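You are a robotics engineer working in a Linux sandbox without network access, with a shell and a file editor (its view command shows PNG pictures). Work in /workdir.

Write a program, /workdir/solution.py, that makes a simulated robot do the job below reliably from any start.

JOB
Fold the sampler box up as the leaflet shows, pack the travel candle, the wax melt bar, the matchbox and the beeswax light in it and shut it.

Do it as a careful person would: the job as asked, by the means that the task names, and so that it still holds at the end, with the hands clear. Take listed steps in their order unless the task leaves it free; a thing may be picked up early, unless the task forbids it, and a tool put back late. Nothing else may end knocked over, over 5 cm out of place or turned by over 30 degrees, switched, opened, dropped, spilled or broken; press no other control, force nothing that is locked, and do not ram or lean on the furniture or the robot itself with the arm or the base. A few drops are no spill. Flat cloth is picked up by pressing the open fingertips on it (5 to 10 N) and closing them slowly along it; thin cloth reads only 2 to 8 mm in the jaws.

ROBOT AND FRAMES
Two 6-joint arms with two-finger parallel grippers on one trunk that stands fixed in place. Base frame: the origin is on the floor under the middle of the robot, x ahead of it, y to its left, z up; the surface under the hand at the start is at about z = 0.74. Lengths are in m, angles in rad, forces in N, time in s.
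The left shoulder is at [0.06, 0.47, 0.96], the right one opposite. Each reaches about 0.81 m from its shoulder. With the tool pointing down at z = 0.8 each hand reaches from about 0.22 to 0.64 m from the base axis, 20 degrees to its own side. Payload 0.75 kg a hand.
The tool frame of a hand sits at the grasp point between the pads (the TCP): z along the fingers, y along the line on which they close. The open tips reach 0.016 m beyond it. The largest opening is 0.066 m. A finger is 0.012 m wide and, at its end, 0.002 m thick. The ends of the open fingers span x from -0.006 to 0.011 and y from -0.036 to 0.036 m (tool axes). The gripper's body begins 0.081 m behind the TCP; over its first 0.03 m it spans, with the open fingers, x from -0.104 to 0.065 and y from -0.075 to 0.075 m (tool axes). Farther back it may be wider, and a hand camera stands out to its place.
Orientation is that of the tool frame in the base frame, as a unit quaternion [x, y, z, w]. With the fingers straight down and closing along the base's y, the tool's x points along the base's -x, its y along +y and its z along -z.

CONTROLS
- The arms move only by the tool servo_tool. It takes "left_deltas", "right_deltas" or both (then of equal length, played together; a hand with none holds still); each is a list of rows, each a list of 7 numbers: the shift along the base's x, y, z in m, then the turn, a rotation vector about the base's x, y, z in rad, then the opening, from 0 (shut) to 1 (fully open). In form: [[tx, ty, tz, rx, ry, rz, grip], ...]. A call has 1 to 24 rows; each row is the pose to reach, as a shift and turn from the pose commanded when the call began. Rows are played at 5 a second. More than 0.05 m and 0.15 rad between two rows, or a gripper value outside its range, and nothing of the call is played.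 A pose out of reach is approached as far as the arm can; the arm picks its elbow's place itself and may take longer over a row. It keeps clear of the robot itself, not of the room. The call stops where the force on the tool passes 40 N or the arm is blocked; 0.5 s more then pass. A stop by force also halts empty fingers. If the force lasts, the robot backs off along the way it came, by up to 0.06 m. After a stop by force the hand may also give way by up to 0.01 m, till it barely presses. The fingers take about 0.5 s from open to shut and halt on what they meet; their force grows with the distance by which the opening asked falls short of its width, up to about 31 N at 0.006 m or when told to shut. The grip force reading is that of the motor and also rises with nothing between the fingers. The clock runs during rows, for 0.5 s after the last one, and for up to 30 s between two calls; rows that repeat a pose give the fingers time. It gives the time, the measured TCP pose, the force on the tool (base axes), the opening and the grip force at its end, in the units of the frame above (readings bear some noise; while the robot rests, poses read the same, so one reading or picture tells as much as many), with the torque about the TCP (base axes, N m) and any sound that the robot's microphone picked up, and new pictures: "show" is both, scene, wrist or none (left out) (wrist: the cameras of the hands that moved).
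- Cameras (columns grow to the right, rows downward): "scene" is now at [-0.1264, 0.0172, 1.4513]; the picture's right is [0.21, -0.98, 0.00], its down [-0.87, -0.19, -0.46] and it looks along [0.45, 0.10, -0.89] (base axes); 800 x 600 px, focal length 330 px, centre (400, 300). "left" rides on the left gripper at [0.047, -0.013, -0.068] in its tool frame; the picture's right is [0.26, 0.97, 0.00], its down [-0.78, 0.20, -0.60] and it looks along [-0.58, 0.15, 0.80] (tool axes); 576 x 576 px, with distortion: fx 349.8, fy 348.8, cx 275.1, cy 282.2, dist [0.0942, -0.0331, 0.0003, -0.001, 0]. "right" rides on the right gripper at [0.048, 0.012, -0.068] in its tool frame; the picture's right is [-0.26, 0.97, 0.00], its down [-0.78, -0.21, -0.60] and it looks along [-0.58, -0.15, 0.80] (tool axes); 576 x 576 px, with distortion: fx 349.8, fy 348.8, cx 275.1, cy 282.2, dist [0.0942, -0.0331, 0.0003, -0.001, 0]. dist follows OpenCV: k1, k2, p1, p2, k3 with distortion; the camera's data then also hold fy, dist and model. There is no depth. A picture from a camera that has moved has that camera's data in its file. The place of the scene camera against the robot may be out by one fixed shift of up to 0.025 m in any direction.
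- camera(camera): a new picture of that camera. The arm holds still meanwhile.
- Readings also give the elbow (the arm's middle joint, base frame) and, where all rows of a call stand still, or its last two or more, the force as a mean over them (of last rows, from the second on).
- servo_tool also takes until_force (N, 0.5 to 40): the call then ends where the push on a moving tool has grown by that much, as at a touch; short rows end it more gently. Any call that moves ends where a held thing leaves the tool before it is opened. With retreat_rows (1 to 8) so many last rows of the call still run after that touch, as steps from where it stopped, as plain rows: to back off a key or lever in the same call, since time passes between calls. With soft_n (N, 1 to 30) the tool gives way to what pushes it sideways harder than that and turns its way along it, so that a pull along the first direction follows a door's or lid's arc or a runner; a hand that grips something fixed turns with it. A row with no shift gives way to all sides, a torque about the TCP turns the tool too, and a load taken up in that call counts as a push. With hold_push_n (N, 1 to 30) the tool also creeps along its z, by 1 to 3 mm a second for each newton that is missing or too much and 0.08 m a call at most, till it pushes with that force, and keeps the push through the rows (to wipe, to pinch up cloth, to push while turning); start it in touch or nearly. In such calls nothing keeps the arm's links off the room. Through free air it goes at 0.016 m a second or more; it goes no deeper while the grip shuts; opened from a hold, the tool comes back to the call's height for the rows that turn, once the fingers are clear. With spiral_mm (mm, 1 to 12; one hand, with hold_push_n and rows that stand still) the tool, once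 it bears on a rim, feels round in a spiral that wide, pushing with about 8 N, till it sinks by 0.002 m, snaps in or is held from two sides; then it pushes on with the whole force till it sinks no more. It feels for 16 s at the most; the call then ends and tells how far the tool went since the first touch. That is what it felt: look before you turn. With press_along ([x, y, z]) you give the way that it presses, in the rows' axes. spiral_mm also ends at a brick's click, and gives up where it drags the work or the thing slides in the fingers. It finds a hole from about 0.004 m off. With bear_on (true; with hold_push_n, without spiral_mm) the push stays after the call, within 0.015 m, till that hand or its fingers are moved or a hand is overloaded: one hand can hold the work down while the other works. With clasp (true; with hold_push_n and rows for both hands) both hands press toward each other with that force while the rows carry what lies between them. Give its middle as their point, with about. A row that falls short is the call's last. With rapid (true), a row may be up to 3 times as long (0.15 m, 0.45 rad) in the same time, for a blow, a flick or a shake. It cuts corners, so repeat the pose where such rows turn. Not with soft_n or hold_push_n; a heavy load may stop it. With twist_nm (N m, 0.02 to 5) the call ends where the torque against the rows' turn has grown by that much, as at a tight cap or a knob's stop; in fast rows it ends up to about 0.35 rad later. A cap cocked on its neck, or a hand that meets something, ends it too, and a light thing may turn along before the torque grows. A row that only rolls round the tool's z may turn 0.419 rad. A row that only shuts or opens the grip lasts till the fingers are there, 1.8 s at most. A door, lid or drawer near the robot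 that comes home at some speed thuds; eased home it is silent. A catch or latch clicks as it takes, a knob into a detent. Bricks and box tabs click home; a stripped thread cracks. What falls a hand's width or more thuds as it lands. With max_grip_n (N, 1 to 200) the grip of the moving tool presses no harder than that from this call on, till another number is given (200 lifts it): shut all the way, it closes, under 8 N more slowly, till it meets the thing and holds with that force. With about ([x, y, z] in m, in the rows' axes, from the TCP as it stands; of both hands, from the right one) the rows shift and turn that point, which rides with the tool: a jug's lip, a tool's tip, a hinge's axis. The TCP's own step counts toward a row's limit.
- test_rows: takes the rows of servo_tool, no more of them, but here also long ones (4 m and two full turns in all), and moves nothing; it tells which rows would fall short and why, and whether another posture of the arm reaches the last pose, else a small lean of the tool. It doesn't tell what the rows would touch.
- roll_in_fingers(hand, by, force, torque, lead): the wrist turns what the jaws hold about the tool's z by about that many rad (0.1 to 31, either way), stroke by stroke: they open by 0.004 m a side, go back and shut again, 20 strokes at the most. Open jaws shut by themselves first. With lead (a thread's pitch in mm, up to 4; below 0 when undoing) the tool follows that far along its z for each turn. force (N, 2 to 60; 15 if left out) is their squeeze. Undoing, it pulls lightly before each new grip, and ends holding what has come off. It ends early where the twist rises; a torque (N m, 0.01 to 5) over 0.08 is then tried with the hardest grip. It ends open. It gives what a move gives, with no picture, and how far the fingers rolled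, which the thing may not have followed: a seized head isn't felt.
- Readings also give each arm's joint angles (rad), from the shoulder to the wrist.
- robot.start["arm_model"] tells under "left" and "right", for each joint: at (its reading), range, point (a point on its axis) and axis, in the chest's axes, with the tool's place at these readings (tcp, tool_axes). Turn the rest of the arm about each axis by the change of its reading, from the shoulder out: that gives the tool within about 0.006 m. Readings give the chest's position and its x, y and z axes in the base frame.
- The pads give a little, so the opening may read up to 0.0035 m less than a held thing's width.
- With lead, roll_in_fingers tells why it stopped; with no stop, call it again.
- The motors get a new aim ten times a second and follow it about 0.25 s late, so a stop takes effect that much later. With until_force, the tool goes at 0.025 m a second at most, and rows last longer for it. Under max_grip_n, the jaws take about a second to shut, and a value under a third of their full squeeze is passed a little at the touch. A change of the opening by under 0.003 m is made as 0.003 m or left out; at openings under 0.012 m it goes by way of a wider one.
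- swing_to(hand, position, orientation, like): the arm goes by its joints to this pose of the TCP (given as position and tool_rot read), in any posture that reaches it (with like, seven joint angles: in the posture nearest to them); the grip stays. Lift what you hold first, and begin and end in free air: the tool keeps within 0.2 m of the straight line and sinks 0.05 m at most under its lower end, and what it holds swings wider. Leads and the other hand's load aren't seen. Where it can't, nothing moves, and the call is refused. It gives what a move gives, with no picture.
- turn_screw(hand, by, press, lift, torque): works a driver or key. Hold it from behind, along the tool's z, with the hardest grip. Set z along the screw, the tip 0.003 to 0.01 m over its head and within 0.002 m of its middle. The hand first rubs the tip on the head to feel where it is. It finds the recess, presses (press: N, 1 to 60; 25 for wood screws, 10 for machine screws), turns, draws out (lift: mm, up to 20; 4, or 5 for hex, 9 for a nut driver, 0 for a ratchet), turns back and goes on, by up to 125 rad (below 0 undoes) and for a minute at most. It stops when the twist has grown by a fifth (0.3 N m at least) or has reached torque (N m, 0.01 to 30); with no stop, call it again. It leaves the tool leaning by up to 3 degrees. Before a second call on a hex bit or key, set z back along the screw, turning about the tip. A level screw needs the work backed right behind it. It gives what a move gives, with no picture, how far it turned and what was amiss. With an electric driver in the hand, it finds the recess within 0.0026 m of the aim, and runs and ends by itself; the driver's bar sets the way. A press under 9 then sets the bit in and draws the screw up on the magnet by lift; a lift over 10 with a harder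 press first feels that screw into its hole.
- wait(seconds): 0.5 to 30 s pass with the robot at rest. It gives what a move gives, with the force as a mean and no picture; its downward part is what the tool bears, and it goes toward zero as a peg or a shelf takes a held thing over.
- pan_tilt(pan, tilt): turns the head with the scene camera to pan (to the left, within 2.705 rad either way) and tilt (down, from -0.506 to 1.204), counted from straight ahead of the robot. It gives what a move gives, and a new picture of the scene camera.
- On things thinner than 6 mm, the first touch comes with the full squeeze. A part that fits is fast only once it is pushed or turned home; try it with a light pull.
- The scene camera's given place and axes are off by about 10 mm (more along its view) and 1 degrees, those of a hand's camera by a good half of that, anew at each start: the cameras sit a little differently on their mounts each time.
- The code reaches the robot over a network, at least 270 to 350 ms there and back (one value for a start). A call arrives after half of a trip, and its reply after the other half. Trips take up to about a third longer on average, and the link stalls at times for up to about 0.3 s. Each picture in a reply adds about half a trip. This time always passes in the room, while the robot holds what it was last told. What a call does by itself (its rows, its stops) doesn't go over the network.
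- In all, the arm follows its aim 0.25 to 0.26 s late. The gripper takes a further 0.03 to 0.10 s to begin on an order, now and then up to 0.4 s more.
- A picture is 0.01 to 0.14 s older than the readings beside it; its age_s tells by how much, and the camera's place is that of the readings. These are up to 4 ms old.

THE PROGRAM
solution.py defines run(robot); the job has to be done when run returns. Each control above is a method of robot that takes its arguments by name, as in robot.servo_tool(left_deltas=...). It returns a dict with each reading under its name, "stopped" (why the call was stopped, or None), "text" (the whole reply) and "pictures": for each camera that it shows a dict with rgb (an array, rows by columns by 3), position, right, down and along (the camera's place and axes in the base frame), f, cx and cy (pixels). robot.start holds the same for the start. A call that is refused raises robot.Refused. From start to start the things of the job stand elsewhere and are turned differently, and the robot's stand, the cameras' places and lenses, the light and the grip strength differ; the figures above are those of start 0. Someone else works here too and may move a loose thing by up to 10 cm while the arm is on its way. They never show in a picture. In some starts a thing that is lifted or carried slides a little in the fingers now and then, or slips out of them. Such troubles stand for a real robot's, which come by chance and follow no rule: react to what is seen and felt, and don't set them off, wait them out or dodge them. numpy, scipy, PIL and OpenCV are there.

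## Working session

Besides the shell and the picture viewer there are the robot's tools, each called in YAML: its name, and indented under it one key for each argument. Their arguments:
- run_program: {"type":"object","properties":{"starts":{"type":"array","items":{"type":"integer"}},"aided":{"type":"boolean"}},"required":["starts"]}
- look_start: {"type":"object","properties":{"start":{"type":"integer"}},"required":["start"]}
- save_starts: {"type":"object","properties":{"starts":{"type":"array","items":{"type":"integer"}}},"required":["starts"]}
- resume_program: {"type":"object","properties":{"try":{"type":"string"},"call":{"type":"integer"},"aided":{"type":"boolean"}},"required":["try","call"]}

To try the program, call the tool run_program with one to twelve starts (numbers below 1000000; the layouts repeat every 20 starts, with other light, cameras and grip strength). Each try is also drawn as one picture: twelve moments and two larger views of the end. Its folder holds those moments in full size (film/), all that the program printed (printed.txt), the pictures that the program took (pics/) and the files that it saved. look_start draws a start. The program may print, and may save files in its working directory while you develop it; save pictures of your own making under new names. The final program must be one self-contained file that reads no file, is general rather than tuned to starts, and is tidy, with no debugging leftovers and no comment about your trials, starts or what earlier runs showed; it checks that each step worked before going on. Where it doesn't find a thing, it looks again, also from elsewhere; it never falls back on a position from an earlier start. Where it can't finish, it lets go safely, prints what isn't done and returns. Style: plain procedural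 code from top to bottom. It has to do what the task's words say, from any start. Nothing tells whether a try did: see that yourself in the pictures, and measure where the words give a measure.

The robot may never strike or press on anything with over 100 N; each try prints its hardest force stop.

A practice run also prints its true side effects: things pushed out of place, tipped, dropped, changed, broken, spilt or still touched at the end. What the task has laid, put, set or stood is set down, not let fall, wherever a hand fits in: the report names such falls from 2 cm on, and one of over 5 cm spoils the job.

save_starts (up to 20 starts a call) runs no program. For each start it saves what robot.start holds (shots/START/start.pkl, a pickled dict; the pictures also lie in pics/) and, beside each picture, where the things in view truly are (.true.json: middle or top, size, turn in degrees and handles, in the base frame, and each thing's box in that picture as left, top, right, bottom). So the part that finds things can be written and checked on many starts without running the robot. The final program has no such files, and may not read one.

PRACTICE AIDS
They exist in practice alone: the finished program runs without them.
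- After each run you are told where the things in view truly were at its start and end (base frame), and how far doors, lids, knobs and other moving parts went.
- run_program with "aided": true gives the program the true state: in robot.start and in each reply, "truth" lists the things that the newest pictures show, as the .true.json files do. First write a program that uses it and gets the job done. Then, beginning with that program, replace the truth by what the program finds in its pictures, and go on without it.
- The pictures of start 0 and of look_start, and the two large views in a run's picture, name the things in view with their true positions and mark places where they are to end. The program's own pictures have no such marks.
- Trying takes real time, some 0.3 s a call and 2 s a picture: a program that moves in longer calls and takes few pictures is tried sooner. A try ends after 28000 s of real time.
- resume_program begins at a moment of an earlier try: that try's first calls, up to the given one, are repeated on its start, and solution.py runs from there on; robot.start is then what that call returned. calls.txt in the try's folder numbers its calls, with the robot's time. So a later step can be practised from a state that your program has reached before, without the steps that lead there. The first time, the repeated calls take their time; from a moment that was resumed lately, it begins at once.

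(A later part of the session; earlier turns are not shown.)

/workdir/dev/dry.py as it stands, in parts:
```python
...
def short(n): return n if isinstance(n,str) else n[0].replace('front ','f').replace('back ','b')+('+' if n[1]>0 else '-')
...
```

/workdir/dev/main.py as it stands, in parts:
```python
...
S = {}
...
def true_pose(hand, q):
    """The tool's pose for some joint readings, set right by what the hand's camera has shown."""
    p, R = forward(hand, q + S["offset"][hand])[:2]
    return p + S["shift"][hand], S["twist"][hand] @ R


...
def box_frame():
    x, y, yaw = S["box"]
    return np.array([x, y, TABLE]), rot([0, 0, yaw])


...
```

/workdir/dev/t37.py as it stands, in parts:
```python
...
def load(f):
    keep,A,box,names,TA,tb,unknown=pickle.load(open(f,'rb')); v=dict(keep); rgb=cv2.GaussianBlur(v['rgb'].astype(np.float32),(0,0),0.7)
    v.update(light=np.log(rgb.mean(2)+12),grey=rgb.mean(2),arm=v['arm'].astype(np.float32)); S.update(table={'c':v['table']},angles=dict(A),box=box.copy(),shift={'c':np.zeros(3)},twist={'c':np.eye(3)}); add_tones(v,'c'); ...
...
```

View /workdir/pics/m.png

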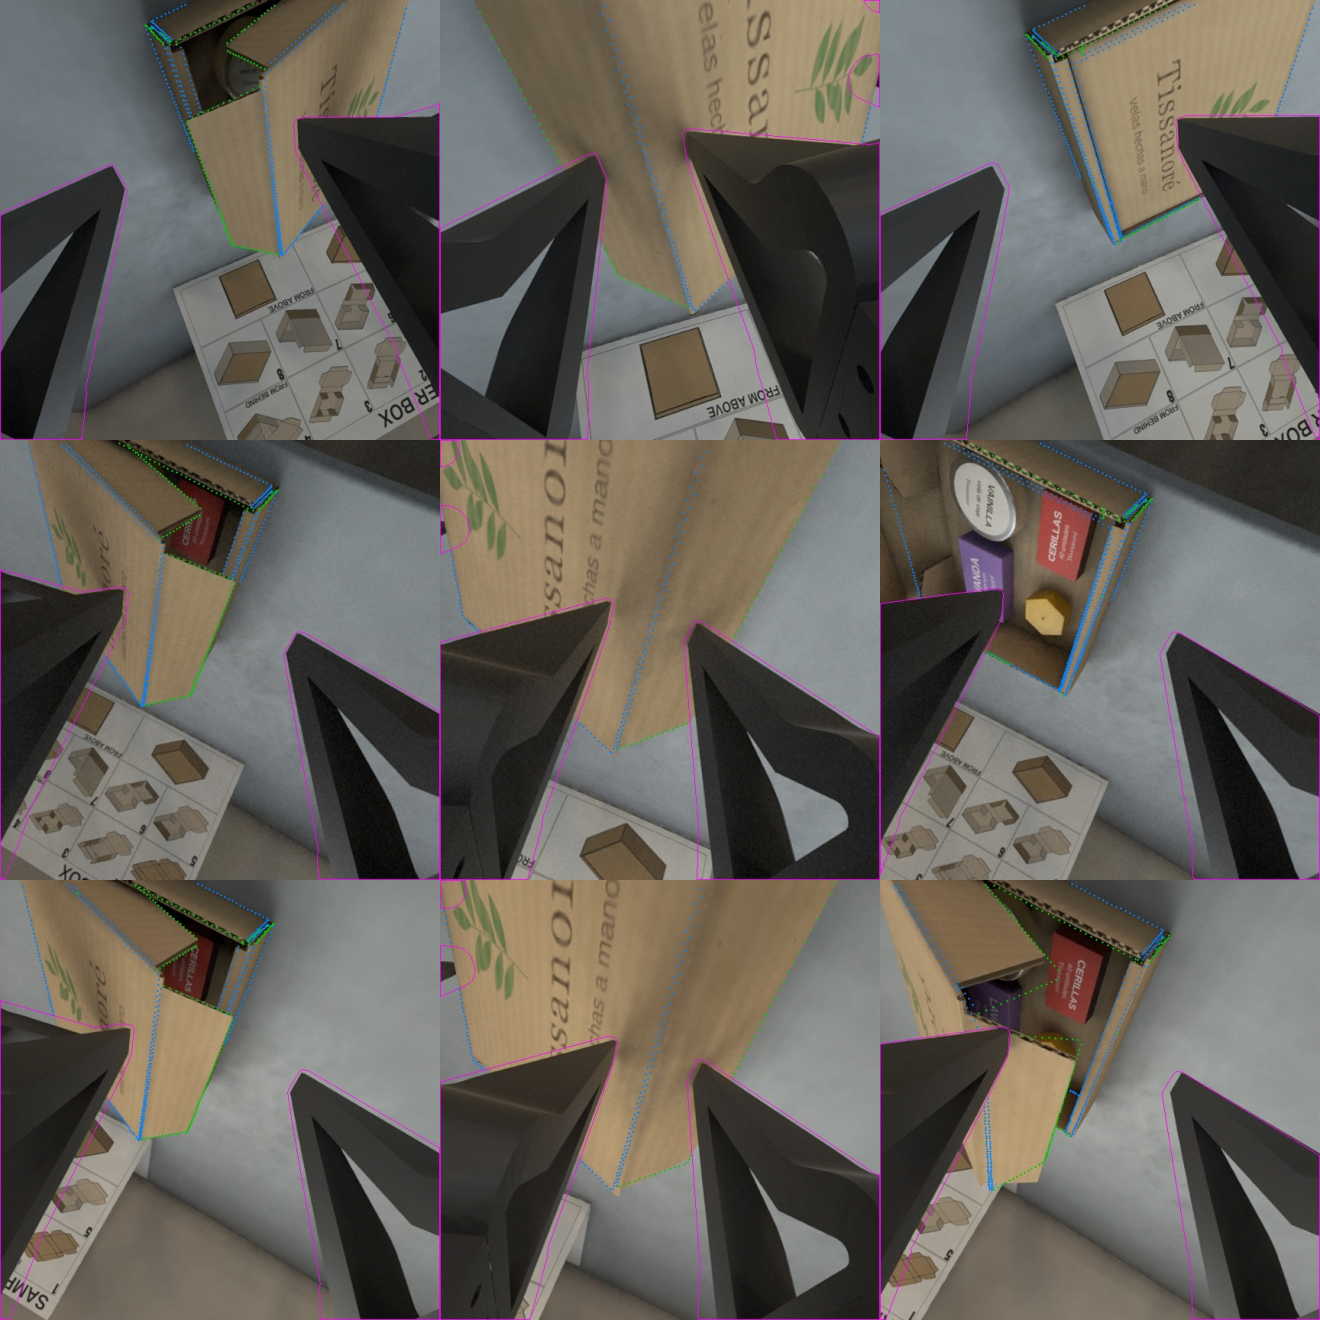

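```bash
cd /workdir/dev; cat > t54.py <<'E'
import sys,glob; sys.path.insert(0,'/workdir/dev')
from dry import *
run=glob.glob(f'/workdir/runs/{sys.argv[1]}')[0]; a,b=int(sys.argv[2]),int(sys.argv[3])
st=pickle.load(open(run+f'/state_{sys.argv[4] if len(sys.argv)>4 else a}.pkl','rb'))[1]; S.update(st)
log=pickle.load(open(run+'/log.pkl','rb'))
o,B=box_frame(); last={}
print(run,S['box'].round(3),{short(k):round(v) for k,v in S['angles'].items() if k in('lid','flap','back')})
for c,h,cmd,q,F,Mo,side,g in log:
    if a<=c<=b and (h not in last or np.abs(last[h]-q).max()>0.004):
        last[h]=q
        p,R=true_pose(h,q); pg,Rg=true_pose(h,g)
        print(c,h[0],'tip',((p+R@[0.003,0,0.016]-o)@B*1000).round(),'goal',((pg+Rg@[0.003,0,0.016]-o)@B*1000).round(),'F',(F@B).round())
E
python t54.py 112_start14 633 649; python t54.py 112_start13 572 590;  python t54.py 112_start3 674 693; python t54.py 112_start2 736 755
```

```text
/workdir/runs/112_start14 [ 0.393 -0.007  0.005] {'flap': 58, 'back': 89, 'lid': 67}
634 l tip [  4. -13.  99.] goal [ -1. -14.  98.] F [1. 3. 2.]
634 r tip [ -4. -77. 137.] goal [ -5. -74. 137.] F [-5. -6.  0.]
635 l tip [  3. -13.  97.] goal [ -1. -14.  98.] F [-0.  3.  2.]
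635 r tip [ -6. -63. 116.] goal [ -5. -66. 115.] F [-5. -5.  1.]
636 l tip [  2. -13.  98.] goal [ -1. -14.  98.] F [-1.  3.  2.]
636 r tip [ -5. -66. 115.] goal [ -5. -66. 115.] F [ 5.  7. -1.]
637 r tip [ -5. -63. 101.] goal [ -5. -63.  99.] F [ 6.  6. -1.]
638 l tip [  1.  35. 137.] goal [  1.  36. 137.] F [ 5. -6. -1.]
639 l tip [ -0. 107.  43.] goal [ -0. 105.  43.] F [ 1. -2.  2.]
640 l tip [-0. 92. 42.] goal [-0. 92. 43.] F [-5.  4.  2.]
641 l tip [ 2. 85. 42.] goal [-0. 83. 43.] F [-5.  6.  3.]
643 l tip [ 3. 84. 42.] goal [-0. 83. 43.] F [-3.  5.  2.]
643 r tip [  2. -54.  65.] goal [  1. -52.  66.] F [ 3. -0.  4.]
644 r tip [  1. -68.  69.] goal [  2. -70.  68.] F [ 6.  6. -1.]
645 r tip [  0. -73.  43.] goal [ -1. -76.  36.] F [-0.  1. 11.]
647 l tip [ 2. 81. 43.] goal [-0. 83. 43.] F [-1.  2.  1.]
647 r tip [  0. -70. 103.] goal [  1. -73. 103.] F [-1.  0. -4.]
648 l tip [  2. 119.  83.] goal [  2. 121.  83.] F [ 5. -4. -3.]
649 l tip [  1. 121.  84.] goal [  2. 119.  83.] F [ 5. -4. -3.]
649 r tip [ -74. -103.  121.] goal [ -73. -101.  121.] F [ 3.  4. -1.]
/workdir/runs/112_start13 [ 4.020e-01  2.000e-03 -3.159e+00] {'flap': 62, 'back': 91, 'lid': 64}
573 l tip [  5. -77. 139.] goal [  5. -74. 139.] F [ 4. -5. -0.]
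573 r tip [ -2. -14. 100.] goal [  3. -13.  98.] F [2. 3. 2.]
574 l tip [ -3. -68. 121.] goal [  5. -65. 117.] F [  5. -17.   4.]
574 r tip [-8. -7. 93.] goal [  3. -13.  98.] F [ 1. 14. -2.]
575 l tip [ 13. -60. 111.] goal [  5. -65. 117.] F [-0.  1.  3.]
575 r tip [ -1. -11.  92.] goal [  3. -13.  98.] F [2. 2. 1.]
576 l tip [  7. -64. 115.] goal [  5. -65. 117.] F [-7.  6. -2.]
576 r tip [ -0. -12.  92.] goal [  3. -13.  98.] F [1. 3. 2.]
577 l tip [  5. -66. 116.] goal [  5. -65. 117.] F [-3.  3. -5.]
578 l tip [  3. -64. 104.] goal [  5. -64.  99.] F [-7.  6. -1.]
579 r tip [  1.  34. 132.] goal [  1.  36. 133.] F [-6. -6. -2.]
580 r tip [ -2. 106.  44.] goal [  0. 105.  43.] F [-1. -1.  2.]
581 r tip [ 0. 92. 43.] goal [ 0. 92. 43.] F [6. 3. 3.]
582 l tip [  3. -64. 105.] goal [  5. -64.  99.] F [-3.  5. -1.]
582 r tip [ 2. 84. 42.] goal [ 0. 83. 43.] F [5. 5. 1.]
584 l tip [  8. -59.  72.] goal [ 13. -56.  67.] F [-3. -2.  5.]
584 r tip [ 1. 84. 42.] goal [ 0. 83. 43.] F [3. 5. 2.]
585 l tip [ 10. -72.  76.] goal [ 12. -74.  69.] F [-5.  7. -1.]
586 l tip [ 10. -76.  54.] goal [ 14. -80.  37.] F [ 3. -2. 16.]
588 l tip [  7. -75. 119.] goal [ 10. -76. 113.] F [ 0. -1. -3.]
589 l tip [  7. -75. 121.] goal [  7. -75. 119.] F [-1.  0. -3.]
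589 r tip [  1. 123.  80.] goal [  0. 121.  82.] F [-5. -4. -3.]
590 l tip [  88. -103.  123.] goal [  87. -103.  123.] F [-4.  5. -1.]
590 r tip [  2. 124.  80.] goal [  1. 123.  80.] F [-4. -4. -3.]
/workdir/runs/112_start3 [ 0.391  0.009 -3.157] {'flap': 58, 'back': 90, 'lid': 66}
675 l tip [  4. -79. 138.] goal [  5. -75. 137.] F [  9. -10.   1.]
675 r tip [ -5. -15.  98.] goal [  1. -16.  98.] F [0. 9. 2.]
676 l tip [ -6. -71. 124.] goal [  5. -67. 116.] F [  5. -20.   7.]
676 r tip [-12.  -7.  90.] goal [  1. -16.  98.] F [ 1. 16. -3.]
677 l tip [ 17. -59. 105.] goal [  5. -67. 116.] F [-1.  2.  2.]
677 r tip [  0. -15.  89.] goal [  1. -16.  98.] F [ 3.  3. -0.]
678 l tip [  7. -68. 112.] goal [  5. -67. 116.] F [-3.  4. -3.]
679 l tip [  5. -69. 112.] goal [  5. -67. 116.] F [-2.  1. -4.]
680 l tip [  2. -62. 105.] goal [  5. -64.  99.] F [-7.  7. -2.]
680 r tip [ -1. -16.  91.] goal [  1. -16.  98.] F [ 1.  3. -0.]
681 r tip [ -1.  33. 128.] goal [ -1.  34. 131.] F [-5. -5. -2.]
682 r tip [  0. 107.  45.] goal [  0. 105.  43.] F [ 0. -0.  2.]
683 r tip [-1. 91. 44.] goal [ 0. 92. 43.] F [4. 3. 2.]
684 l tip [  2. -62. 106.] goal [  5. -64.  99.] F [-5.  6. -1.]
684 r tip [ 1. 93. 42.] goal [ 0. 92. 43.] F [-1. -1.  2.]
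685 r tip [-1. 84. 42.] goal [ 0. 83. 43.] F [4. 6. 2.]
687 l tip [ -1. -52.  71.] goal [  4. -52.  63.] F [-1. -2.  4.]
688 l tip [  0. -65.  74.] goal [  3. -70.  66.] F [-6.  7. -1.]
688 r tip [-1. 83. 42.] goal [ 0. 83. 43.] F [3. 3. 2.]
689 l tip [ -0. -70.  55.] goal [  5. -77.  34.] F [ 5. -5. 18.]
691 l tip [ -3. -67. 122.] goal [ -0. -70. 115.] F [ 1. -1. -4.]
692 r tip [ -1. 120.  79.] goal [ -2. 122.  82.] F [-5. -3. -3.]
693 l tip [ 78. -99. 119.] goal [  79. -100.  119.] F [-4.  4. -2.]
693 r tip [ -0. 122.  80.] goal [ -1. 120.  79.] F [-5. -4. -4.]
/workdir/runs/112_start2 [ 0.395  0.011 -3.134] {'flap': 65, 'back': 89, 'lid': 63}
737 l tip [  6. -73. 145.] goal [  5. -70. 144.] F [ 7. -9. -0.]
737 r tip [  0.  -5. 100.] goal [ 4. -7. 98.] F [1. 6. 1.]
738 l tip [ -5. -64. 130.] goal [  5. -61. 123.] F [  7. -19.   6.]
738 r tip [-8.  4. 94.] goal [ 4. -7. 98.] F [-0. 14. -3.]
739 l tip [  0. -64. 121.] goal [  5. -61. 123.] F [ -4. -15.  12.]
739 r tip [-7.  5. 89.] goal [ 4. -7. 98.] F [ 2. 17. -8.]
740 l tip [  4. -66. 119.] goal [  5. -61. 123.] F [-10.  -7.  -0.]
740 r tip [-5.  4. 88.] goal [ 4. -7. 98.] F [ 2. 14.  0.]
741 l tip [  2. -66. 120.] goal [  5. -61. 123.] F [ -4. -21.  -6.]
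741 r tip [-6.  4. 89.] goal [ 4. -7. 98.] F [ 5. 19.  4.]
742 l tip [ 21. -44.  99.] goal [  5. -62.  98.] F [-7.  5. -1.]
742 r tip [ 4. -3. 89.] goal [ 4. -7. 98.] F [3. 4. 0.]
743 l tip [ 21. -43.  99.] goal [  5. -62.  98.] F [-5.  5. -1.]
743 r tip [  2.  51. 132.] goal [  4.  47. 129.] F [-4. -4. -2.]
744 r tip [  3. 106.  40.] goal [  0. 105.  43.] F [1. 1. 1.]
745 r tip [-3. 93. 42.] goal [ 0. 92. 43.] F [3. 9. 2.]
746 r tip [ 0. 93. 41.] goal [ 0. 92. 43.] F [-6.  0. -4.]
747 r tip [-2. 85. 44.] goal [ 0. 83. 43.] F [ 5. 12.  3.]
749 l tip [ 14. -26.  67.] goal [  7. -42.  57.] F [  0. -11.  14.]
749 r tip [-5. 88. 40.] goal [ 0. 83. 43.] F [ 2. 14.  1.]
750 l tip [ 21. -37.  65.] goal [  6. -60.  60.] F [-6.  8. -1.]
750 r tip [ 3. 79. 41.] goal [ 0. 83. 43.] F [3. 3. 2.]
751 l tip [ 21. -36.  55.] goal [  8. -66.  28.] F [ 7. -9. 22.]
751 r tip [ 1. 81. 42.] goal [ 0. 83. 43.] F [6. 9. 1.]
753 l tip [ 38. -16. 116.] goal [ 20. -36. 115.] F [ 1. -1. -4.]
753 r tip [ 3. 78. 42.] goal [ 0. 83. 43.] F [3. 3. 1.]
754 l tip [ 38. -16. 117.] goal [ 38. -16. 116.] F [ 0.  0. -3.]
754 r tip [  4. 115.  85.] goal [  3. 118.  82.] F [-4. -4. -3.]
755 l tip [ 81. -88. 116.] goal [ 81. -91. 113.] F [-3.  7. -1.]
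755 r tip [  5. 116.  85.] goal [  4. 115.  85.] F [-4. -4. -4.]
```

```bash
cd /workdir; for s in 2 6 8 11 10 3; do echo "--- $s"; sed -n '/== lock_front/,/== fold_wings/p' runs/112_start$s/trace.txt | sed 's/r=([^)]*) d=([^)]*)//; s/stopped in//' | cut -c1-150 ; done
```

```text
--- 2
#302 == lock_front t=675 real=889
#315 look l 0.95  front=0/0 top=0/-0 inner=1/0  
#325 look l 0.94  front=0/0 top=0/2 inner=0/-2 T: box=(401 -22 0 -180) 
#333 look l 0.92  front=27/28 top=11/9 inner=0/1  
#340 look l 0.95  front=51/51 top=48/56 inner=18/9  
#348 STOP  row 5 (left hand): the held thing left the tool; the comman
#362 STOP  row 3 (left hand): the held thing left the tool; the comman
#388 look l 0.90  front=50/52 top=69/58 inner=39/49 T: box=(400 -17 0 -180) 
#388 lock front: the front wall has sprung open
#392 find_box 0.95 (406 -19 -180) 
#402 look l 0.92  front=51/52 top=63/58 inner=43/49  
#412 STOP  row 3 (left hand): the held thing left the tool; the comman
#417 heard: click, click
#441 == fold_wings t=1012 real=1340
--- 6
#271 == lock_front t=593 real=831
#282 look l 0.94  front=0/0 top=0/-0 inner=1  
#292 look l 0.95  front=0/-0 top=2/3 inner=0/-2  
#299 look l 0.91  front=28/27 top=3/8 inner=7/1  
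#306 look l 0.96  front=51/51 top=50/56 inner=17/10  
#337 STOP  row 3 (left hand): the held thing left the tool; the comman
#353 look l 0.87  front=49/52 top=73/58 inner=33/48 T: box=(408 -15 0 -179) 
#353 lock front: the front wall has sprung open
#357 find_box 0.93 (412 -15 181) 
#381 look l 0.94  front=49/52 top=68/57 inner=38/48 T: box=(415 -28 0 180) 
#396 heard: click, click
#409 == fold_wings t=920 real=1281
--- 8
#255 == lock_front t=563 real=799
#266 look l 0.89  front=0/0 top=0/-0 inner=0/0  
#273 look l 0.95  front=0/0 top=3/6 inner=3/-0  
#280 look l 0.94  front=27/27 top=3/9 inner=10/2  
#287 look l 0.96  front=49/51 top=64/56 inner=1/8 T: box=(410 -28 0 179) 
#299 STOP  row 3 (left hand): the held thing left the tool; the comman
#319 STOP  row 2 (left hand): the held thing left the tool; the comman
#340 look l 0.92  front=49/52 top=70/57 inner=37/48 T: box=(407 -17 1 179) 
#340 lock front: the front wall has sprung open
#344 find_box 0.90 (408 -15 179) 
#363 look l 0.94  front=49/52 top=64/57 inner=42/48 T: box=(414 -26 0 179) 
#375 heard: click, click
#385 == fold_wings t=872 real=1248
--- 11
#268 == lock_front t=590 real=811
#281 look l 0.96  front=0/0 top=0/-0 inner=0  
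#291 look l 0.95  front=28/28 top=7/8 inner=4/1 T:side+=83 
#298 look l 0.92  front=48/48 top=31/46 inner=39/24 T:side+=86 fear+=83 
#307 STOP  row 5 (left hand): the held thing left the tool; the comman
#346 look l 0.89  front=49/52 top=71/56 inner=39/54 T: box=(404 -10 0 -179)  !fear+=91/84
#346 lock front: the front wall has sprung open
#350 find_box 0.95 (410 -20 -181) 
#363 look l 0.91  front=49/52 top=64/56 inner=46/54   !fear+=90/84 !fear-=93/87
#373 STOP  row 3 (left hand): the held thing left the tool; the comman
#377 heard: click, click
#390 == fold_wings t=889 real=1236
--- 10
#298 == lock_front t=662 real=891
#311 look l 0.96  front=0/0 top=0/-0 inner=1/0  
#320 look l 0.93  front=0/0 top=2/6 inner=5/0  
#330 look l 0.93  front=25/26 top=13/9 inner=0/3  
#337 look l 0.91  front=47/48 top=32/28 inner=39/42  
#345 STOP  row 5 (left hand): the held thing left the tool; the comman
#347 STOP  row 3 (left hand): the held thing left the tool; the comman
#386 look l 0.89 FAILED  front=91/90 top=89/71 inner=95/107[0] T:side+=88 fear+=90 fear-=90 box=(407 -16 1 179) 
#386 find_box 0.32 (406 -17 180) 
#386 look l 0.89 FAILED  front=91/90 top=89/71 inner=95/107[0]  
#388 look l 0.91 FAILED  front=95/90 top=87/71 inner=93/107[3]  
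#388 find_box 0.35 (407 -15 180) 
#388 look l 0.90 FAILED  front=95/90 top=87/71 inner=93/107[3]  
#390 look l 0.83 FAILED  front=95/90 top=86/71 inner=93/107[2]  
#390 find_box 0.33 (406 -17 179) 
#390 look l 0.86 FAILED  front=95/90 top=85/71 inner=93/107[2]  12s
#390 lock front: the box is not seen
#394 find_box 0.96 (406 -18 179) 
#396 look l 0.93 FAILED  front=94/90 top=86/71 inner=93/107[1] T:side-=88 
#396 find_box 0.31 (406 -16 179) 
#396 look l 0.90 FAILED  front=94/90 top=86/71 inner=93/107[1]  
#398 look l 0.66  front=87/90 top=13/71 inner=3/107  
#404 heard: click, click
#405 == fold_wings t=958 real=1318
--- 3
#272 == lock_front t=594 real=782
#284 look l 0.93  front=0/0 top=0/-0 inner=0/0  
#294 look l 0.95  front=0/-0 top=2/4 inner=3/1  
#304 look l 0.94  front=27/28 top=2/7 inner=10/3  
#311 look l 0.95  front=49/48 top=43/48 inner=27/23  
#320 STOP  row 5 (left hand): the held thing left the tool; the comman
#361 look l 0.90 FAILED  front=90/90 top=87/70 inner=90/109[7] T:side+=88 fear+=90 fear-=90 box=(403 -11 1 -179) 
#361 find_box 0.32 (406 -11 -180) 
#361 look l 0.96  front=90/90 top=87/70 inner=90/109[14]  
#375 look l 0.94  front=90/90 top=90/70 inner=88/108 T: box=(403 -5 1 -180) 
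#389 look l 0.96  front=90/90 top=92/74 inner=85/105 T: box=(402 1 0 -180) 
#395 heard: click, click
#396 == fold_wings t=888 real=1183
```

```bash
cd /workdir; for s in 15 5; do echo "--- $s"; sed -n '/== pack wax/,/== shut_lid/p' runs/112_start$s/trace.txt | sed 's/r=([^)]*) d=([^)]*)//' | cut -c1-170 | head -40; done; echo; grep -h '^#[0-9]* F \|STOP' runs/112_start*/trace.txt | grep -v tuck_flap | cut -c1-120 | head -40
```

```text
--- 15
#482 == pack wax melt bar t=1071 real=1491
#510 == pack matchbox t=1126 real=1547
#529 == pack travel candle t=1167 real=1594
#552 STOP stopped in row 11 (right hand): the held thing left the tool; the comm
#552 pack: the move was stopped: stopped in row 11 (right hand): the held thing left the tool; the commanded pose is now the measured one
#556 find_box 0.84 (395 1 180) T: box=(393 2 0 180)
#556 == pack beeswax light t=1222 real=1656
#573 == shut_lid t=1257 real=1692
--- 5
#456 == pack wax melt bar t=1001 real=1403
#484 == pack matchbox t=1054 real=1492
#524 pack: the matchbox cannot be taken upright
#528 find_box 0.88 (398 3 180) T: box=(395 2 0 180)
#564 pack: the matchbox cannot be taken upright
#568 find_box 0.88 (398 5 180) 
#607 pack: the matchbox cannot be taken upright
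#607 == recover t=1280 real=1729
#611 find_box 0.88 (397 3 179) 
#612  
#612 saved z

#345 STOP stopped in row 5 (left hand): the held thing left the tool; the comman
#347 STOP stopped in row 3 (left hand): the held thing left the tool; the comman
#436 F l 31 (-23 18 8) pry:1008
#661 STOP stopped in row 15 (left hand): the force on the tool passed its limit 
#679 STOP stopped in row 4 (left hand): the force on the tool passed its limit a
#714 STOP stopped in row 2 (right hand): the force on the tool passed its limit 
#307 STOP stopped in row 5 (left hand): the held thing left the tool; the comman
#373 STOP stopped in row 3 (left hand): the held thing left the tool; the comman
#316 STOP stopped in row 5 (left hand): the held thing left the tool; the comman
#302 STOP stopped in row 5 (right hand): the held thing left the tool; the comma
#326 F l 31 (5 -10 28) bear:1160
#92 F l 31 (29 -3 10) pry:1008
#312 STOP stopped in row 5 (left hand): the held thing left the tool; the comman
#348 STOP stopped in row 2 (left hand): the held thing left the tool; the comman
#552 STOP stopped in row 11 (right hand): the held thing left the tool; the comm
#669 STOP stopped in row 2 (left hand): the force on the tool passed its limit a
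#137 F r 33 (-24 -14 17) pry:1008
#138 STOP stopped in row 8 (left hand): the force on the tool passed its limit a
#348 STOP stopped in row 5 (left hand): the held thing left the tool; the comman
#362 STOP stopped in row 3 (left hand): the held thing left the tool; the comman
#412 STOP stopped in row 3 (left hand): the held thing left the tool; the comman
#320 STOP stopped in row 5 (left hand): the held thing left the tool; the comman
#411 F l 30 (5 8 29) pry:1008 (-1.8 0.7 1.4) (1 1 1 -1 1 -1)
#337 STOP stopped in row 3 (left hand): the held thing left the tool; the comman
#299 STOP stopped in row 3 (left hand): the held thing left the tool; the comman
#319 STOP stopped in row 2 (left hand): the held thing left the tool; the comman
#645 STOP stopped in row 5 (left hand): the force on the tool passed its limit a
#686 F l 35 (-4 1 34) press_lid:1781
```

```bash
cd /workdir; for s in 112_start5 112_start13 112_start14 112_start15 097_start1 097_start4 097_start7 097_start18 097_start9; do echo "--- $s"; sed -n '/== lock_front/,/== fold_wings/p' runs/$s/trace.txt | sed 's/r=([^)]*) d=([^)]*)//; s/stopped in//' | cut -c1-120 | awk '/front=4[5-9]\/|front=5[0-9]\//{p=1} p' | head -7; done; cd dev; diff <(sed -n '/^def roll(/,/^def seat/p' main_v4.py) <(sed -n '/^def roll(/,/^def ease_tabs/p' main.py)
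```

```text
--- 112_start5
#306 look l 0.92  front=51/50 top=42/56 inner=23/10 T: box=(406 -26 0 180) 
#332 heard: click, click
#343 == fold_wings t=753 real=1078
--- 112_start13
#308 look l 0.93  front=48/48 top=47/46 inner=25/26  
#316 STOP  row 5 (left hand): the held thing left the tool; the comman
#321 heard: click, click
#334 == fold_wings t=755 real=1018
--- 112_start14
#293 look r 0.94  front=50/51 top=53/56 inner=15/10  
#302 STOP  row 5 (right hand): the held thing left the tool; the comma
#326 F l 31 (5 -10 28) bear:1160
#343 look r 0.90  front=93/90 top=82/75 inner=91/104[10] T:fear+=90 side-=88 fear-=90 box=(405 11 1 -1) 
#349 heard: click, click
#350 == fold_wings t=775 real=1084
--- 112_start15
#304 look l 0.95  front=50/48 top=41/54 inner=25/14  
#312 STOP  row 5 (left hand): the held thing left the tool; the comman
#348 STOP  row 2 (left hand): the held thing left the tool; the comman
#353 look l 0.94 FAILED  front=92/90 top=88/70 inner=92/107[2] T:side+=88 fear-=90 box=(403 -17 0 180) 
#353 find_box 0.30 (406 -18 180) 
#353 look l 0.95 FAILED  front=92/90 top=88/70 inner=92/107[2]  
#355 look l 0.96  front=90/90 top=86/70 inner=90/107[12]  
--- 097_start1
--- 097_start4
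--- 097_start7
--- 097_start18
--- 097_start9
1,3c1,5
< def roll(hand):
<     """Hold the front wall up with one finger and bring the inner wall down against the ears with the other."""
<     start = S["angles"]["front"]
---
> def roll(hand, helper):
>     """Hold the front wall up with one finger and bring the inner wall down against the ears with the other.
> 
>     Where the tabs do not click under the pinching fingers, the other hand helps."""
>     start, n = S["angles"]["front"], S["near"]
6c8
<         return pad(spot("front", np.array([0, 0.012 - WALL_TOP, -gap]), {"front": front}), slant(0, 50, S["near"] * X), 1, -Y)
---
>         return pad(spot("front", np.array([-0.022 * n, 0.012 - WALL_TOP, -gap]), {"front": front}), slant(0, 50, n * X), 1, -Y)
11c13
<         return pad(np.array([0, y, z]), slant(0, lean_by, S["near"] * X), max(0, width / OPENING), Y)
---
>         return pad(np.array([-0.022 * n, y, z]), slant(0, lean_by, n * X), max(0, width / OPENING), Y)
18,20c20,22
<     push(hand, [(behind(front), 3 * k * Y) for k, front in zip(np.linspace(0, 1, 7), np.linspace(start, 88, 7))])
<     go([(43, -46, 74), (36, -45, 65), (28, -44, 59), (20, -43, 53)], 2.5 * Y - UP)
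<     go([(12, -43, 47), (5, -44, 41)], 1.5 * Y - 2 * UP)
---
>     push(hand, [(behind(front), k * Y) for k, front in zip(np.linspace(0, 1, 7), np.linspace(start, 87, 7))])
>     go([(43, -46, 74), (36, -45, 65), (28, -44, 59), (20, -43, 53)], 0.5 * Y - UP)
>     go([(12, -43, 47), (5, -44, 41)], 0.5 * Y - 2 * UP)
23,27c25,31
<     go([(-4, -51, 26), (-5, -54, 21), (-6, -57, 17), (-6, -60, 13)], -3 * UP)
<     go([(-6, -64, 11), (-6, -68, 9)], -1.5 * UP)
<     go([(-6, -72, 8), (-5, -80, 8), (-5, -83, 8), (-5, -83, 8)], 0 * UP)
<     go([(-2, -83, 7), (2, -83, 6), (2, -83, 6)], -6 * UP)
<     go([(2, -83, 6)] * 5, -8 * UP, max_grip_n=5)
---
>     go([(-4, -51, 27), (-5, -54, 23), (-6, -57, 20), (-6, -60, 17)], -2 * UP)
>     go([(-6, -64, 16), (-6, -68, 15)], -0.5 * UP)
>     go([(-6, -72, 15), (-5, -80, 15)] + [(-5, -83, 15)] * 6, 0 * UP)
>     go([(-2, -83, 13), (2, -83, 11), (2, -83, 11)], -6 * UP)
>     go([(2, -83, 11)] * 5, -8 * UP, max_grip_n=5)
>     if not S["clicks"]:
>         ease_tabs(hand, helper)
29,30c33,35
<     push(hand, [((p, R, opening), 0 * UP) for opening in (0.2, 0.25, 0.3, 0.3)], max_grip_n=200)
<     withdraw(hand, 0.07 * UP)
---
>     push(hand, [((p, R, opening), 0 * UP) for opening in (0.2, 0.3, 0.5, 0.75, 1, 1)], max_grip_n=200)
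>     withdraw(hand, 0.08 * UP)
>     S["angles"].update(LOCKED)
33c38
< def seat(hand):
---
> def ease_tabs(hand, helper):
```

```bash
cd /workdir/dev; python t54.py 112_start6 306 346 | cut -c1-100; sed -n '306,346p' ../runs/112_start6/calls.txt | grep camera; ls ../runs/112_start6/fit03[0-5]*
```

```text
/workdir/runs/112_start6 [ 0.409 -0.02   3.156] {}
307 l tip [-19. -96.  47.] goal [-17. -97.  45.] F [ 6. -5.  4.]
307 r tip [ 1. 36.  5.] goal [ 12.  46. -19.] F [ 0. -0. 22.]
308 l tip [-16. -91.  47.] goal [-17. -91.  49.] F [ 5. -4.  3.]
309 l tip [-17. -91.  51.] goal [-17. -91.  49.] F [-1.  1. -4.]
310 l tip [-17. -64.  63.] goal [-16. -61.  65.] F [ 6. -7.  1.]
311 l tip [-17. -63.  47.] goal [-15. -63.  44.] F [ 4. -7.  3.]
312 l tip [-17. -63.  41.] goal [-15. -63.  36.] F [ 5. -9.  4.]
313 l tip [-17. -65.  35.] goal [-14. -66.  27.] F [ 5. -7.  5.]
314 l tip [-17. -65.  35.] goal [-14. -66.  27.] F [ 5. -8.  5.]
314 r tip [-0. 93. 96.] goal [ 1. 96. 95.] F [-5. -3. -1.]
315 l tip [-17. -69.  28.] goal [-15. -74.  15.] F [-5.  9.  3.]
315 r tip [ 0. 95. 96.] goal [-0. 93. 96.] F [-4. -3. -3.]
316 l tip [-18. -73.  27.] goal [-17. -78.  15.] F [0. 2. 0.]
317 l tip [-19. -79.  27.] goal [-17. -85.  15.] F [-2.  3. -0.]
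318 l tip [-19. -79.  26.] goal [-13. -87.   1.] F [-4.  6. 11.]
318 r tip [ 1. 96. 96.] goal [-0. 93. 96.] F [-4. -2. -3.]
319 l tip [-17. -79.  17.] goal [-12. -89.  -3.] F [-1.  3. 15.]
320 r tip [101.  40.  73.] goal [100.  38.  73.] F [-4. -4. -3.]
321 l tip [-16. -79.  13.] goal [-12. -89.  -3.] F [ 2.  0. 14.]
321 r tip [ 89. -17.  81.] goal [ 89. -18.  82.] F [2. 6. 0.]
322 r tip [ 85. -30.  86.] goal [ 85. -32.  87.] F [2. 7. 1.]
324 r tip [ 68. -71.  71.] goal [ 68. -70.  72.] F [4. 9. 1.]
325 r tip [ 67. -70.  61.] goal [ 68. -70.  62.] F [-0. -3.  3.]
326 r tip [ 72. -70.  49.] goal [ 69. -69.  51.] F [1. 4. 1.]
327 l tip [-17. -73.  16.] goal [-17. -75.  15.] F [-6.  5. -3.]
328 r tip [ 74. -63.  43.] goal [ 72. -67.  44.] F [-1. -2.  1.]
329 l tip [-15. -80.  14.] goal [-17. -79.  15.] F [-6.  7. -4.]
330 r tip [ 75. -63.  41.] goal [ 82. -58.  23.] F [-2.  1. 16.]
331 r tip [ 73. -66.  45.] goal [ 69. -69.  51.] F [0. 0. 1.]
332 l tip [-16. -74.  15.] goal [-17. -75.  15.] F [ 6. -7.  1.]
333 l tip [-15. -73.  15.] goal [-17. -75.  15.] F [ 5. -5.  1.]
333 r tip [ 75. -65.  42.] goal [ 74. -65.  39.] F [-1. -1.  6.]
334 l tip [-13. -77.  14.] goal [-17. -79.  15.] F [-6.  9. -3.]
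335 r tip [ 76. -65.  41.] goal [ 82. -58.  23.] F [-5. -9. 14.]
336 r tip [ 72. -68.  46.] goal [ 69. -69.  51.] F [-2. -3. -0.]
337 l tip [-16. -75.  16.] goal [-17. -75.  15.] F [ 4. -3.  0.]
337 r tip [ 72. -68.  45.] goal [ 69. -69.  51.] F [ 1.  3. -0.]
338 l tip [-16. -74.  15.] goal [-17. -75.  15.] F [ 4. -4.  3.]
339 r tip [ 70. -65.  44.] goal [ 70. -69.  49.] F [-0. -3.  2.]
340 l tip [-16. -77.  15.] goal [-17. -79.  15.] F [-6.  7. -2.]
340 r tip [ 71. -65.  42.] goal [ 70. -69.  49.] F [1. 3. 1.]
341 r tip [ 73. -63.  40.] goal [ 82. -58.  23.] F [-3. -1. 17.]
342 r tip [ 68. -65.  42.] goal [ 69. -69.  51.] F [1. 6. 3.]
343 l tip [-17. -75.  14.] goal [-17. -75.  15.] F [ 3. -4.  5.]
344 r tip [ 71. -62.  40.] goal [ 72. -67.  44.] F [-2. -3.  4.]
345 l tip [-15. -78.  14.] goal [-17. -79.  15.] F [-7.  9. -4.]
346 l tip [-15. -78.  14.] goal [-17. -79.  15.] F [-5.  6. -2.]
346 r tip [ 72. -62.  39.] goal [ 82. -58.  23.] F [-2. -0. 17.]
306 679.1 s camera
323 717.6 s camera
../runs/112_start6/fit0306l.jpg
../runs/112_start6/fit0323r.jpg
../runs/112_start6/fit0353l.jpg
../runs/112_start6/fit0359r.jpg
```

```bash
cd /workdir; ls; ls dev; wc -l dev/main.py; cat solution.py; cat dev/tr.py
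```

```text
dev
pics
runs
shots
solution.py
start0
__pycache__
act.py
act_old.py
cal_093_start0.pkl
cal_093_start1.pkl
cal_093_start18.pkl
cal_096_start1.pkl
cal_096_start12.pkl
cal_096_start18.pkl
cal_096_start4.pkl
cal_096_start7.pkl
cal_096_start9.pkl
clear.py
common.py
core.py
dbg.py
dry.py
e2.py
e3.py
e4.py
e5.py
e6.py
ed1.py
ed2.py
edlib.py
ex.py
find.py
items.py
kin.py
last.sh
lg.py
main.py
main_twohand.py
main_v1.py
main_v2.py
main_v3.py
main_v4.py
main_v5.py
main_v6.py
mont.py
mot.py
old
old2
ov.py
ref.pkl
t1.py
t10.py
t11.py
t12.py
t13.py
t14.py
t15.py
t16.py
t17.py
t18.py
t19.py
t2.py
t20.py
t21.py
t22.py
t23.py
t24.py
t25.py
t26.py
t27.py
t28.py
t29.py
t3.py
t30.py
t31.py
t32.py
t33.py
t34.py
t35.py
t36.py
t37.py
t38.py
t39.py
t4.py
t40.py
t41.py
t42.py
t43.py
t44.py
t45.py
t46.py
t47.py
t48.py
t49.py
t5.py
t50.py
t51.py
t52.py
t53.py
t54.py
t6.py
t7.py
t8.py
t9.py
tr.py
vis.py
1858 dev/main.py
import sys; sys.path.insert(0,'/workdir/dev')
from tr import *
@guarded
def run(robot):
    M.begin(robot); D.update(quiet=True); M.TRIES=3
    ok=steps(robot,0); print(ok)
    attempt(robot, M.step_aside if ok else M.recover); peek()
"""dev only: tracing wrappers round main.py"""
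import sys,os,glob,pickle,time,traceback
import main as M
from main import *
def short(n): return n if isinstance(n,str) else n[0].replace('front ','f').replace('back ','b')+('+' if n[1]>0 else '-')
TRUE={'front':'front wall','top':'wall top','inner':'inner wall','back':'back wall','lid':'lid','flap':'lid flap'}
for s,w in ((1,'right'),(-1,'left')):
    TRUE.update({('side',s):w+' side',('front ear',s):w+' front ear',('back ear',s):w+' back ear',('wing',s):w+' lid wing'})
D=dict(calls=0,shown={},loud=set(),quiet=False,t0=time.time(),save=True)
def fm(v,n=1): return '('+' '.join(f'{a:.{n}f}' for a in v)+')'
def truth(): return {x['name'].replace('sampler box ',''):x for x in S['reply'].get('truth',[])}
def true_angles(): t=truth(); return {k:t[v]['now'] for k,v in TRUE.items() if v in t}
def true_box(): t=truth().get('sampler box'); return t and np.r_[t['centre'][:2],np.radians(t['yaw'])]
def tstr():
    t=truth()
    if not t: return ''
    A=true_angles(); s=' '.join(f'{short(k)}={v:.0f}' for k,v in A.items() if abs(D['shown'].get(k,0)-v)>1.5); D['shown'].update({k:v for k,v in A.items() if abs(D['shown'].get(k,0)-v)>1.5})
    b=t.get('sampler box')
    if b:
        now=np.r_[np.array(b['centre'])*1000-[0,0,741],b['yaw']]
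        if np.abs(wrap(now-D.get('box',0),360)).max()>2 or b['tilt']: s+=f" box={fm(now,0)}"+(f" tilt={b['tilt']}" if b['tilt'] else ''); D['box']=now
    return s and 'T:'+s
def inbox(p): o,B=box_frame(); return fm((p-o)@B*1000,0)
def say(*a): print(f"#{D['calls']}",*a,flush=True,file=None if D.get('print') else open('trace.txt','a'))
M.print=lambda *a:(print(*a),say(*a))
def caller(k=2): f=sys._getframe(k); return f.f_code.co_name
O={k:getattr(M,k) for k in('call','read_box','best_fit','push','find_item','find_box','attempt','fit_mount','shut_fingers','calibrate')}
def call(name,**a):
    r=O['call'](name,**a); D['calls']+=1
    for l in r['text'].split('\n'):
        if 'heard' in l: say(l[:60])
    if name=='servo_tool':
        for h in HANDS:
            F=np.array(r[h+'_contact_force']); m=np.linalg.norm(F); D.setdefault('log',[]).append((D['calls'],h,S['command'][h],joints(h),F,np.array(r[h+'_moment']),S['side'][h],S['goal'][h]))
            if m>D.get('force',30):
                f=sys._getframe(1)
                while f.f_back and f.f_code.co_name in('drive','push','settle','travel','shut_fingers'): f=f.f_back
                say('F',h[0],f'{m:.0f}',fm(F,0),f'{f.f_code.co_name}:{f.f_lineno}',*([fm((pose(h)[0]-S['holding'][h][0][0])*1000),fm(S['side'][h],0)] if h in S['holding'] else []))
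    if r.get('stopped') and name=='servo_tool': say('STOP',r['stopped'][:70])
    return r
def best_fit(*a):
    r=O['best_fit'](*a); D.setdefault('fits',[]).extend([r]*(len(a)<5)); return r
def draw(view,x,angles,tag):
    im=(255*(view['rgb'][:,:,::-1]/255.)**0.8).astype(np.uint8).copy()
    cv2.drawContours(im,cv2.findContours(view['arm'].astype(np.uint8),cv2.RETR_LIST,cv2.CHAIN_APPROX_NONE)[0],-1,(255,0,255),1)
    e=visible_edges(corrected(view,x),angles)
    for u,c in zip(e['pixel'],e['crease']): cv2.circle(im,tuple(u.round().astype(int)),1,(255,128,0) if c else (0,200,0),-1)
    cv2.imwrite(f"fit{tag}.jpg",im)
def read_box(hand,view,unknown=None,first=False):
    box,A=S['box'].copy(),dict(S['angles']); t0=time.time(); D['fits']=[]; ok=O['read_box'](hand,view,unknown,first); x,angles,counts,_=max(D['fits'],key=merit); names=list(unknown or {}); TA=true_angles()
    if not D['quiet'] or not ok or names:
        say(f"look {hand[0]} {share_found(counts):.2f}"+('' if ok else ' FAILED'),f"r={fm(np.degrees(x[:3]),0)} d={fm(x[3:6]*1000,0)}",
          ' '.join(f"{short(k)}={angles.get(k,0):.0f}"+(f"/{TA[k]:.0f}" if k in TA else '')+(f"[{counts[family([k]),0].sum():.0f}]" if counts[family([k]),0].sum()<20 else '') for k in names),
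          (D['shown'].update({k:TA[k] for k in names if k in TA}) or tstr()),f'{time.time()-t0:.0f}s'*(time.time()-t0>12),*[f'!{short(k)}={angles.get(k,0):.0f}/{v:.0f}' for k,v in TA.items() if k not in names and abs(angles.get(k,0)-v)>5])
    save(D['calls'])
    new=S['box']; S['box']=box; tag=f"{D['calls']:04d}{hand[0]}"; draw(view,x,angles,tag); S['box']=new
    keep={k:v for k,v in view.items() if k in('rgb','p','R','focal','centre','dist','tcp')}; keep['arm']=view['arm'].astype(np.uint8); keep['table']=S['table'].get(hand)
    os.makedirs('views',exist_ok=True); pickle.dump((keep,A,box,names,TA,true_box(),unknown),open(f"views/{tag}.pkl",'wb'))
    return ok
def rep(h,tag=''):
    r=S['reply']; p,R=pose(h)
    say(tag,h[0],f"tip={inbox(p+R@[0.003,0,0.016])} miss={fm((p-goal(h)[0])@box_frame()[1]*1000,0)} F={fm(np.array(r[h+'_contact_force'])@box_frame()[1],0)} w={r[h+'_width']*1000:.0f}",tstr())
def push(hand,stroke,**o):
    who=caller()
    if who not in D['loud']: return O['push'](hand,stroke,**o)
    n=D.get('chunk',99)
    for k in range(0,len(stroke),n):
        O['push'](hand,stroke[k:k+n],**o); r=S['reply']; O['call']('camera',camera=D.get('camera',hand)); D['calls']+=1; rep(hand,who)
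def find_item(view,name,guess,reach):
    p=O['find_item'](view,name,guess,reach); t=truth().get(name); e=''
    if t and p is not None: e='err '+fm((p[:2]-t['centre'][:2])*1000,0)+f" {np.degrees(wrap(p[2]-np.radians(t['yaw']),np.radians(ITEMS[name]['period']))):.0f}"
    if p is None or not D['quiet']: say('spy',name.split()[-1],p is not None and fm(p[:2]*1000,0),e)
    return p
def find_box(view,*a):
    p,s=O['find_box'](view,*a); say(f'find_box {s:.2f}',fm(p*[1000,1000,57.3],0),tstr()); return p,s
def fit_mount(*a):
    r=O['fit_mount'](*a); say(f'mount {r[1]:.2f}'); return r
def calibrate(sights):
    O['calibrate'](sights); h=sights[-1][0]; o,B=box_frame(); tb=true_box()
    say('cal',h[0],fm(np.degrees(S['offset'][h])),'res',*[fm((true_pose(k,q)[0]-o-B@p)*1000,0) for k,q,p,R in sights if k==h and len(sights)%6==0],tb is not None and fm(np.r_[(S['box']-tb)[:2]*1000,np.degrees(wrap(S['box'][2]-tb[2]))]))
def save(tag):
    pickle.dump((D['calls'],{k:(v.astype(np.float16) if k in('room','busy') else v) for k,v in S.items() if k not in('robot','reply')}),open(f"state_{tag}.pkl",'wb'))
def attempt(robot,step,*a):
    save(D['calls']); say('==',step.__name__,*a,f"t={S['reply']['time']:.0f} real={time.time()-D['t0']:.0f}"); return O['attempt'](robot,step,*a)
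for k in O: setattr(M,k,globals().get(k) if k!='shut_fingers' else O[k])
def resume(robot,run,tag):
    S.update(robot=robot,reply=robot.start,clicks=0,load=None,table={},scene=np.zeros(6),items={},near=1); st=pickle.load(open(sorted(glob.glob(f'/workdir/runs/{run}*'))[0]+f'/state_{tag}.pkl','rb'))
    if isinstance(st,dict): st=(st['calls'],{k:v for k,v in st.items() if k not in('table',)})
    D['calls']=st[0]; S.update(offset=dict.fromkeys(HANDS,np.zeros(6)),locked=st[1]['angles'].get('inner',0)>85); S.update(st[1]); S['angles'].update(LOCKED if S['locked'] else {}); return roles()
def peek(tag='',cam='scene'): call('camera',camera=cam); say(tag,tstr())
def sync(): call('camera',camera='scene'); S['angles'].update(true_angles())
def mark(tag): save(tag); say('saved',tag)
def steps(robot,first,last=99):
    for _,*st in M.STEPS[first:last]:
        if not attempt(robot,*st): return False
    return True
def guarded(fn):
    def run(robot):
        try: fn(robot)
        except Exception as e: print('ERR',repr(e),[f'{t.name}:{t.lineno}' for t in traceback.extract_tb(e.__traceback__)][1:7])
        mark('z'); pickle.dump(D.get('log'),open('log.pkl','wb'))
    return run
```

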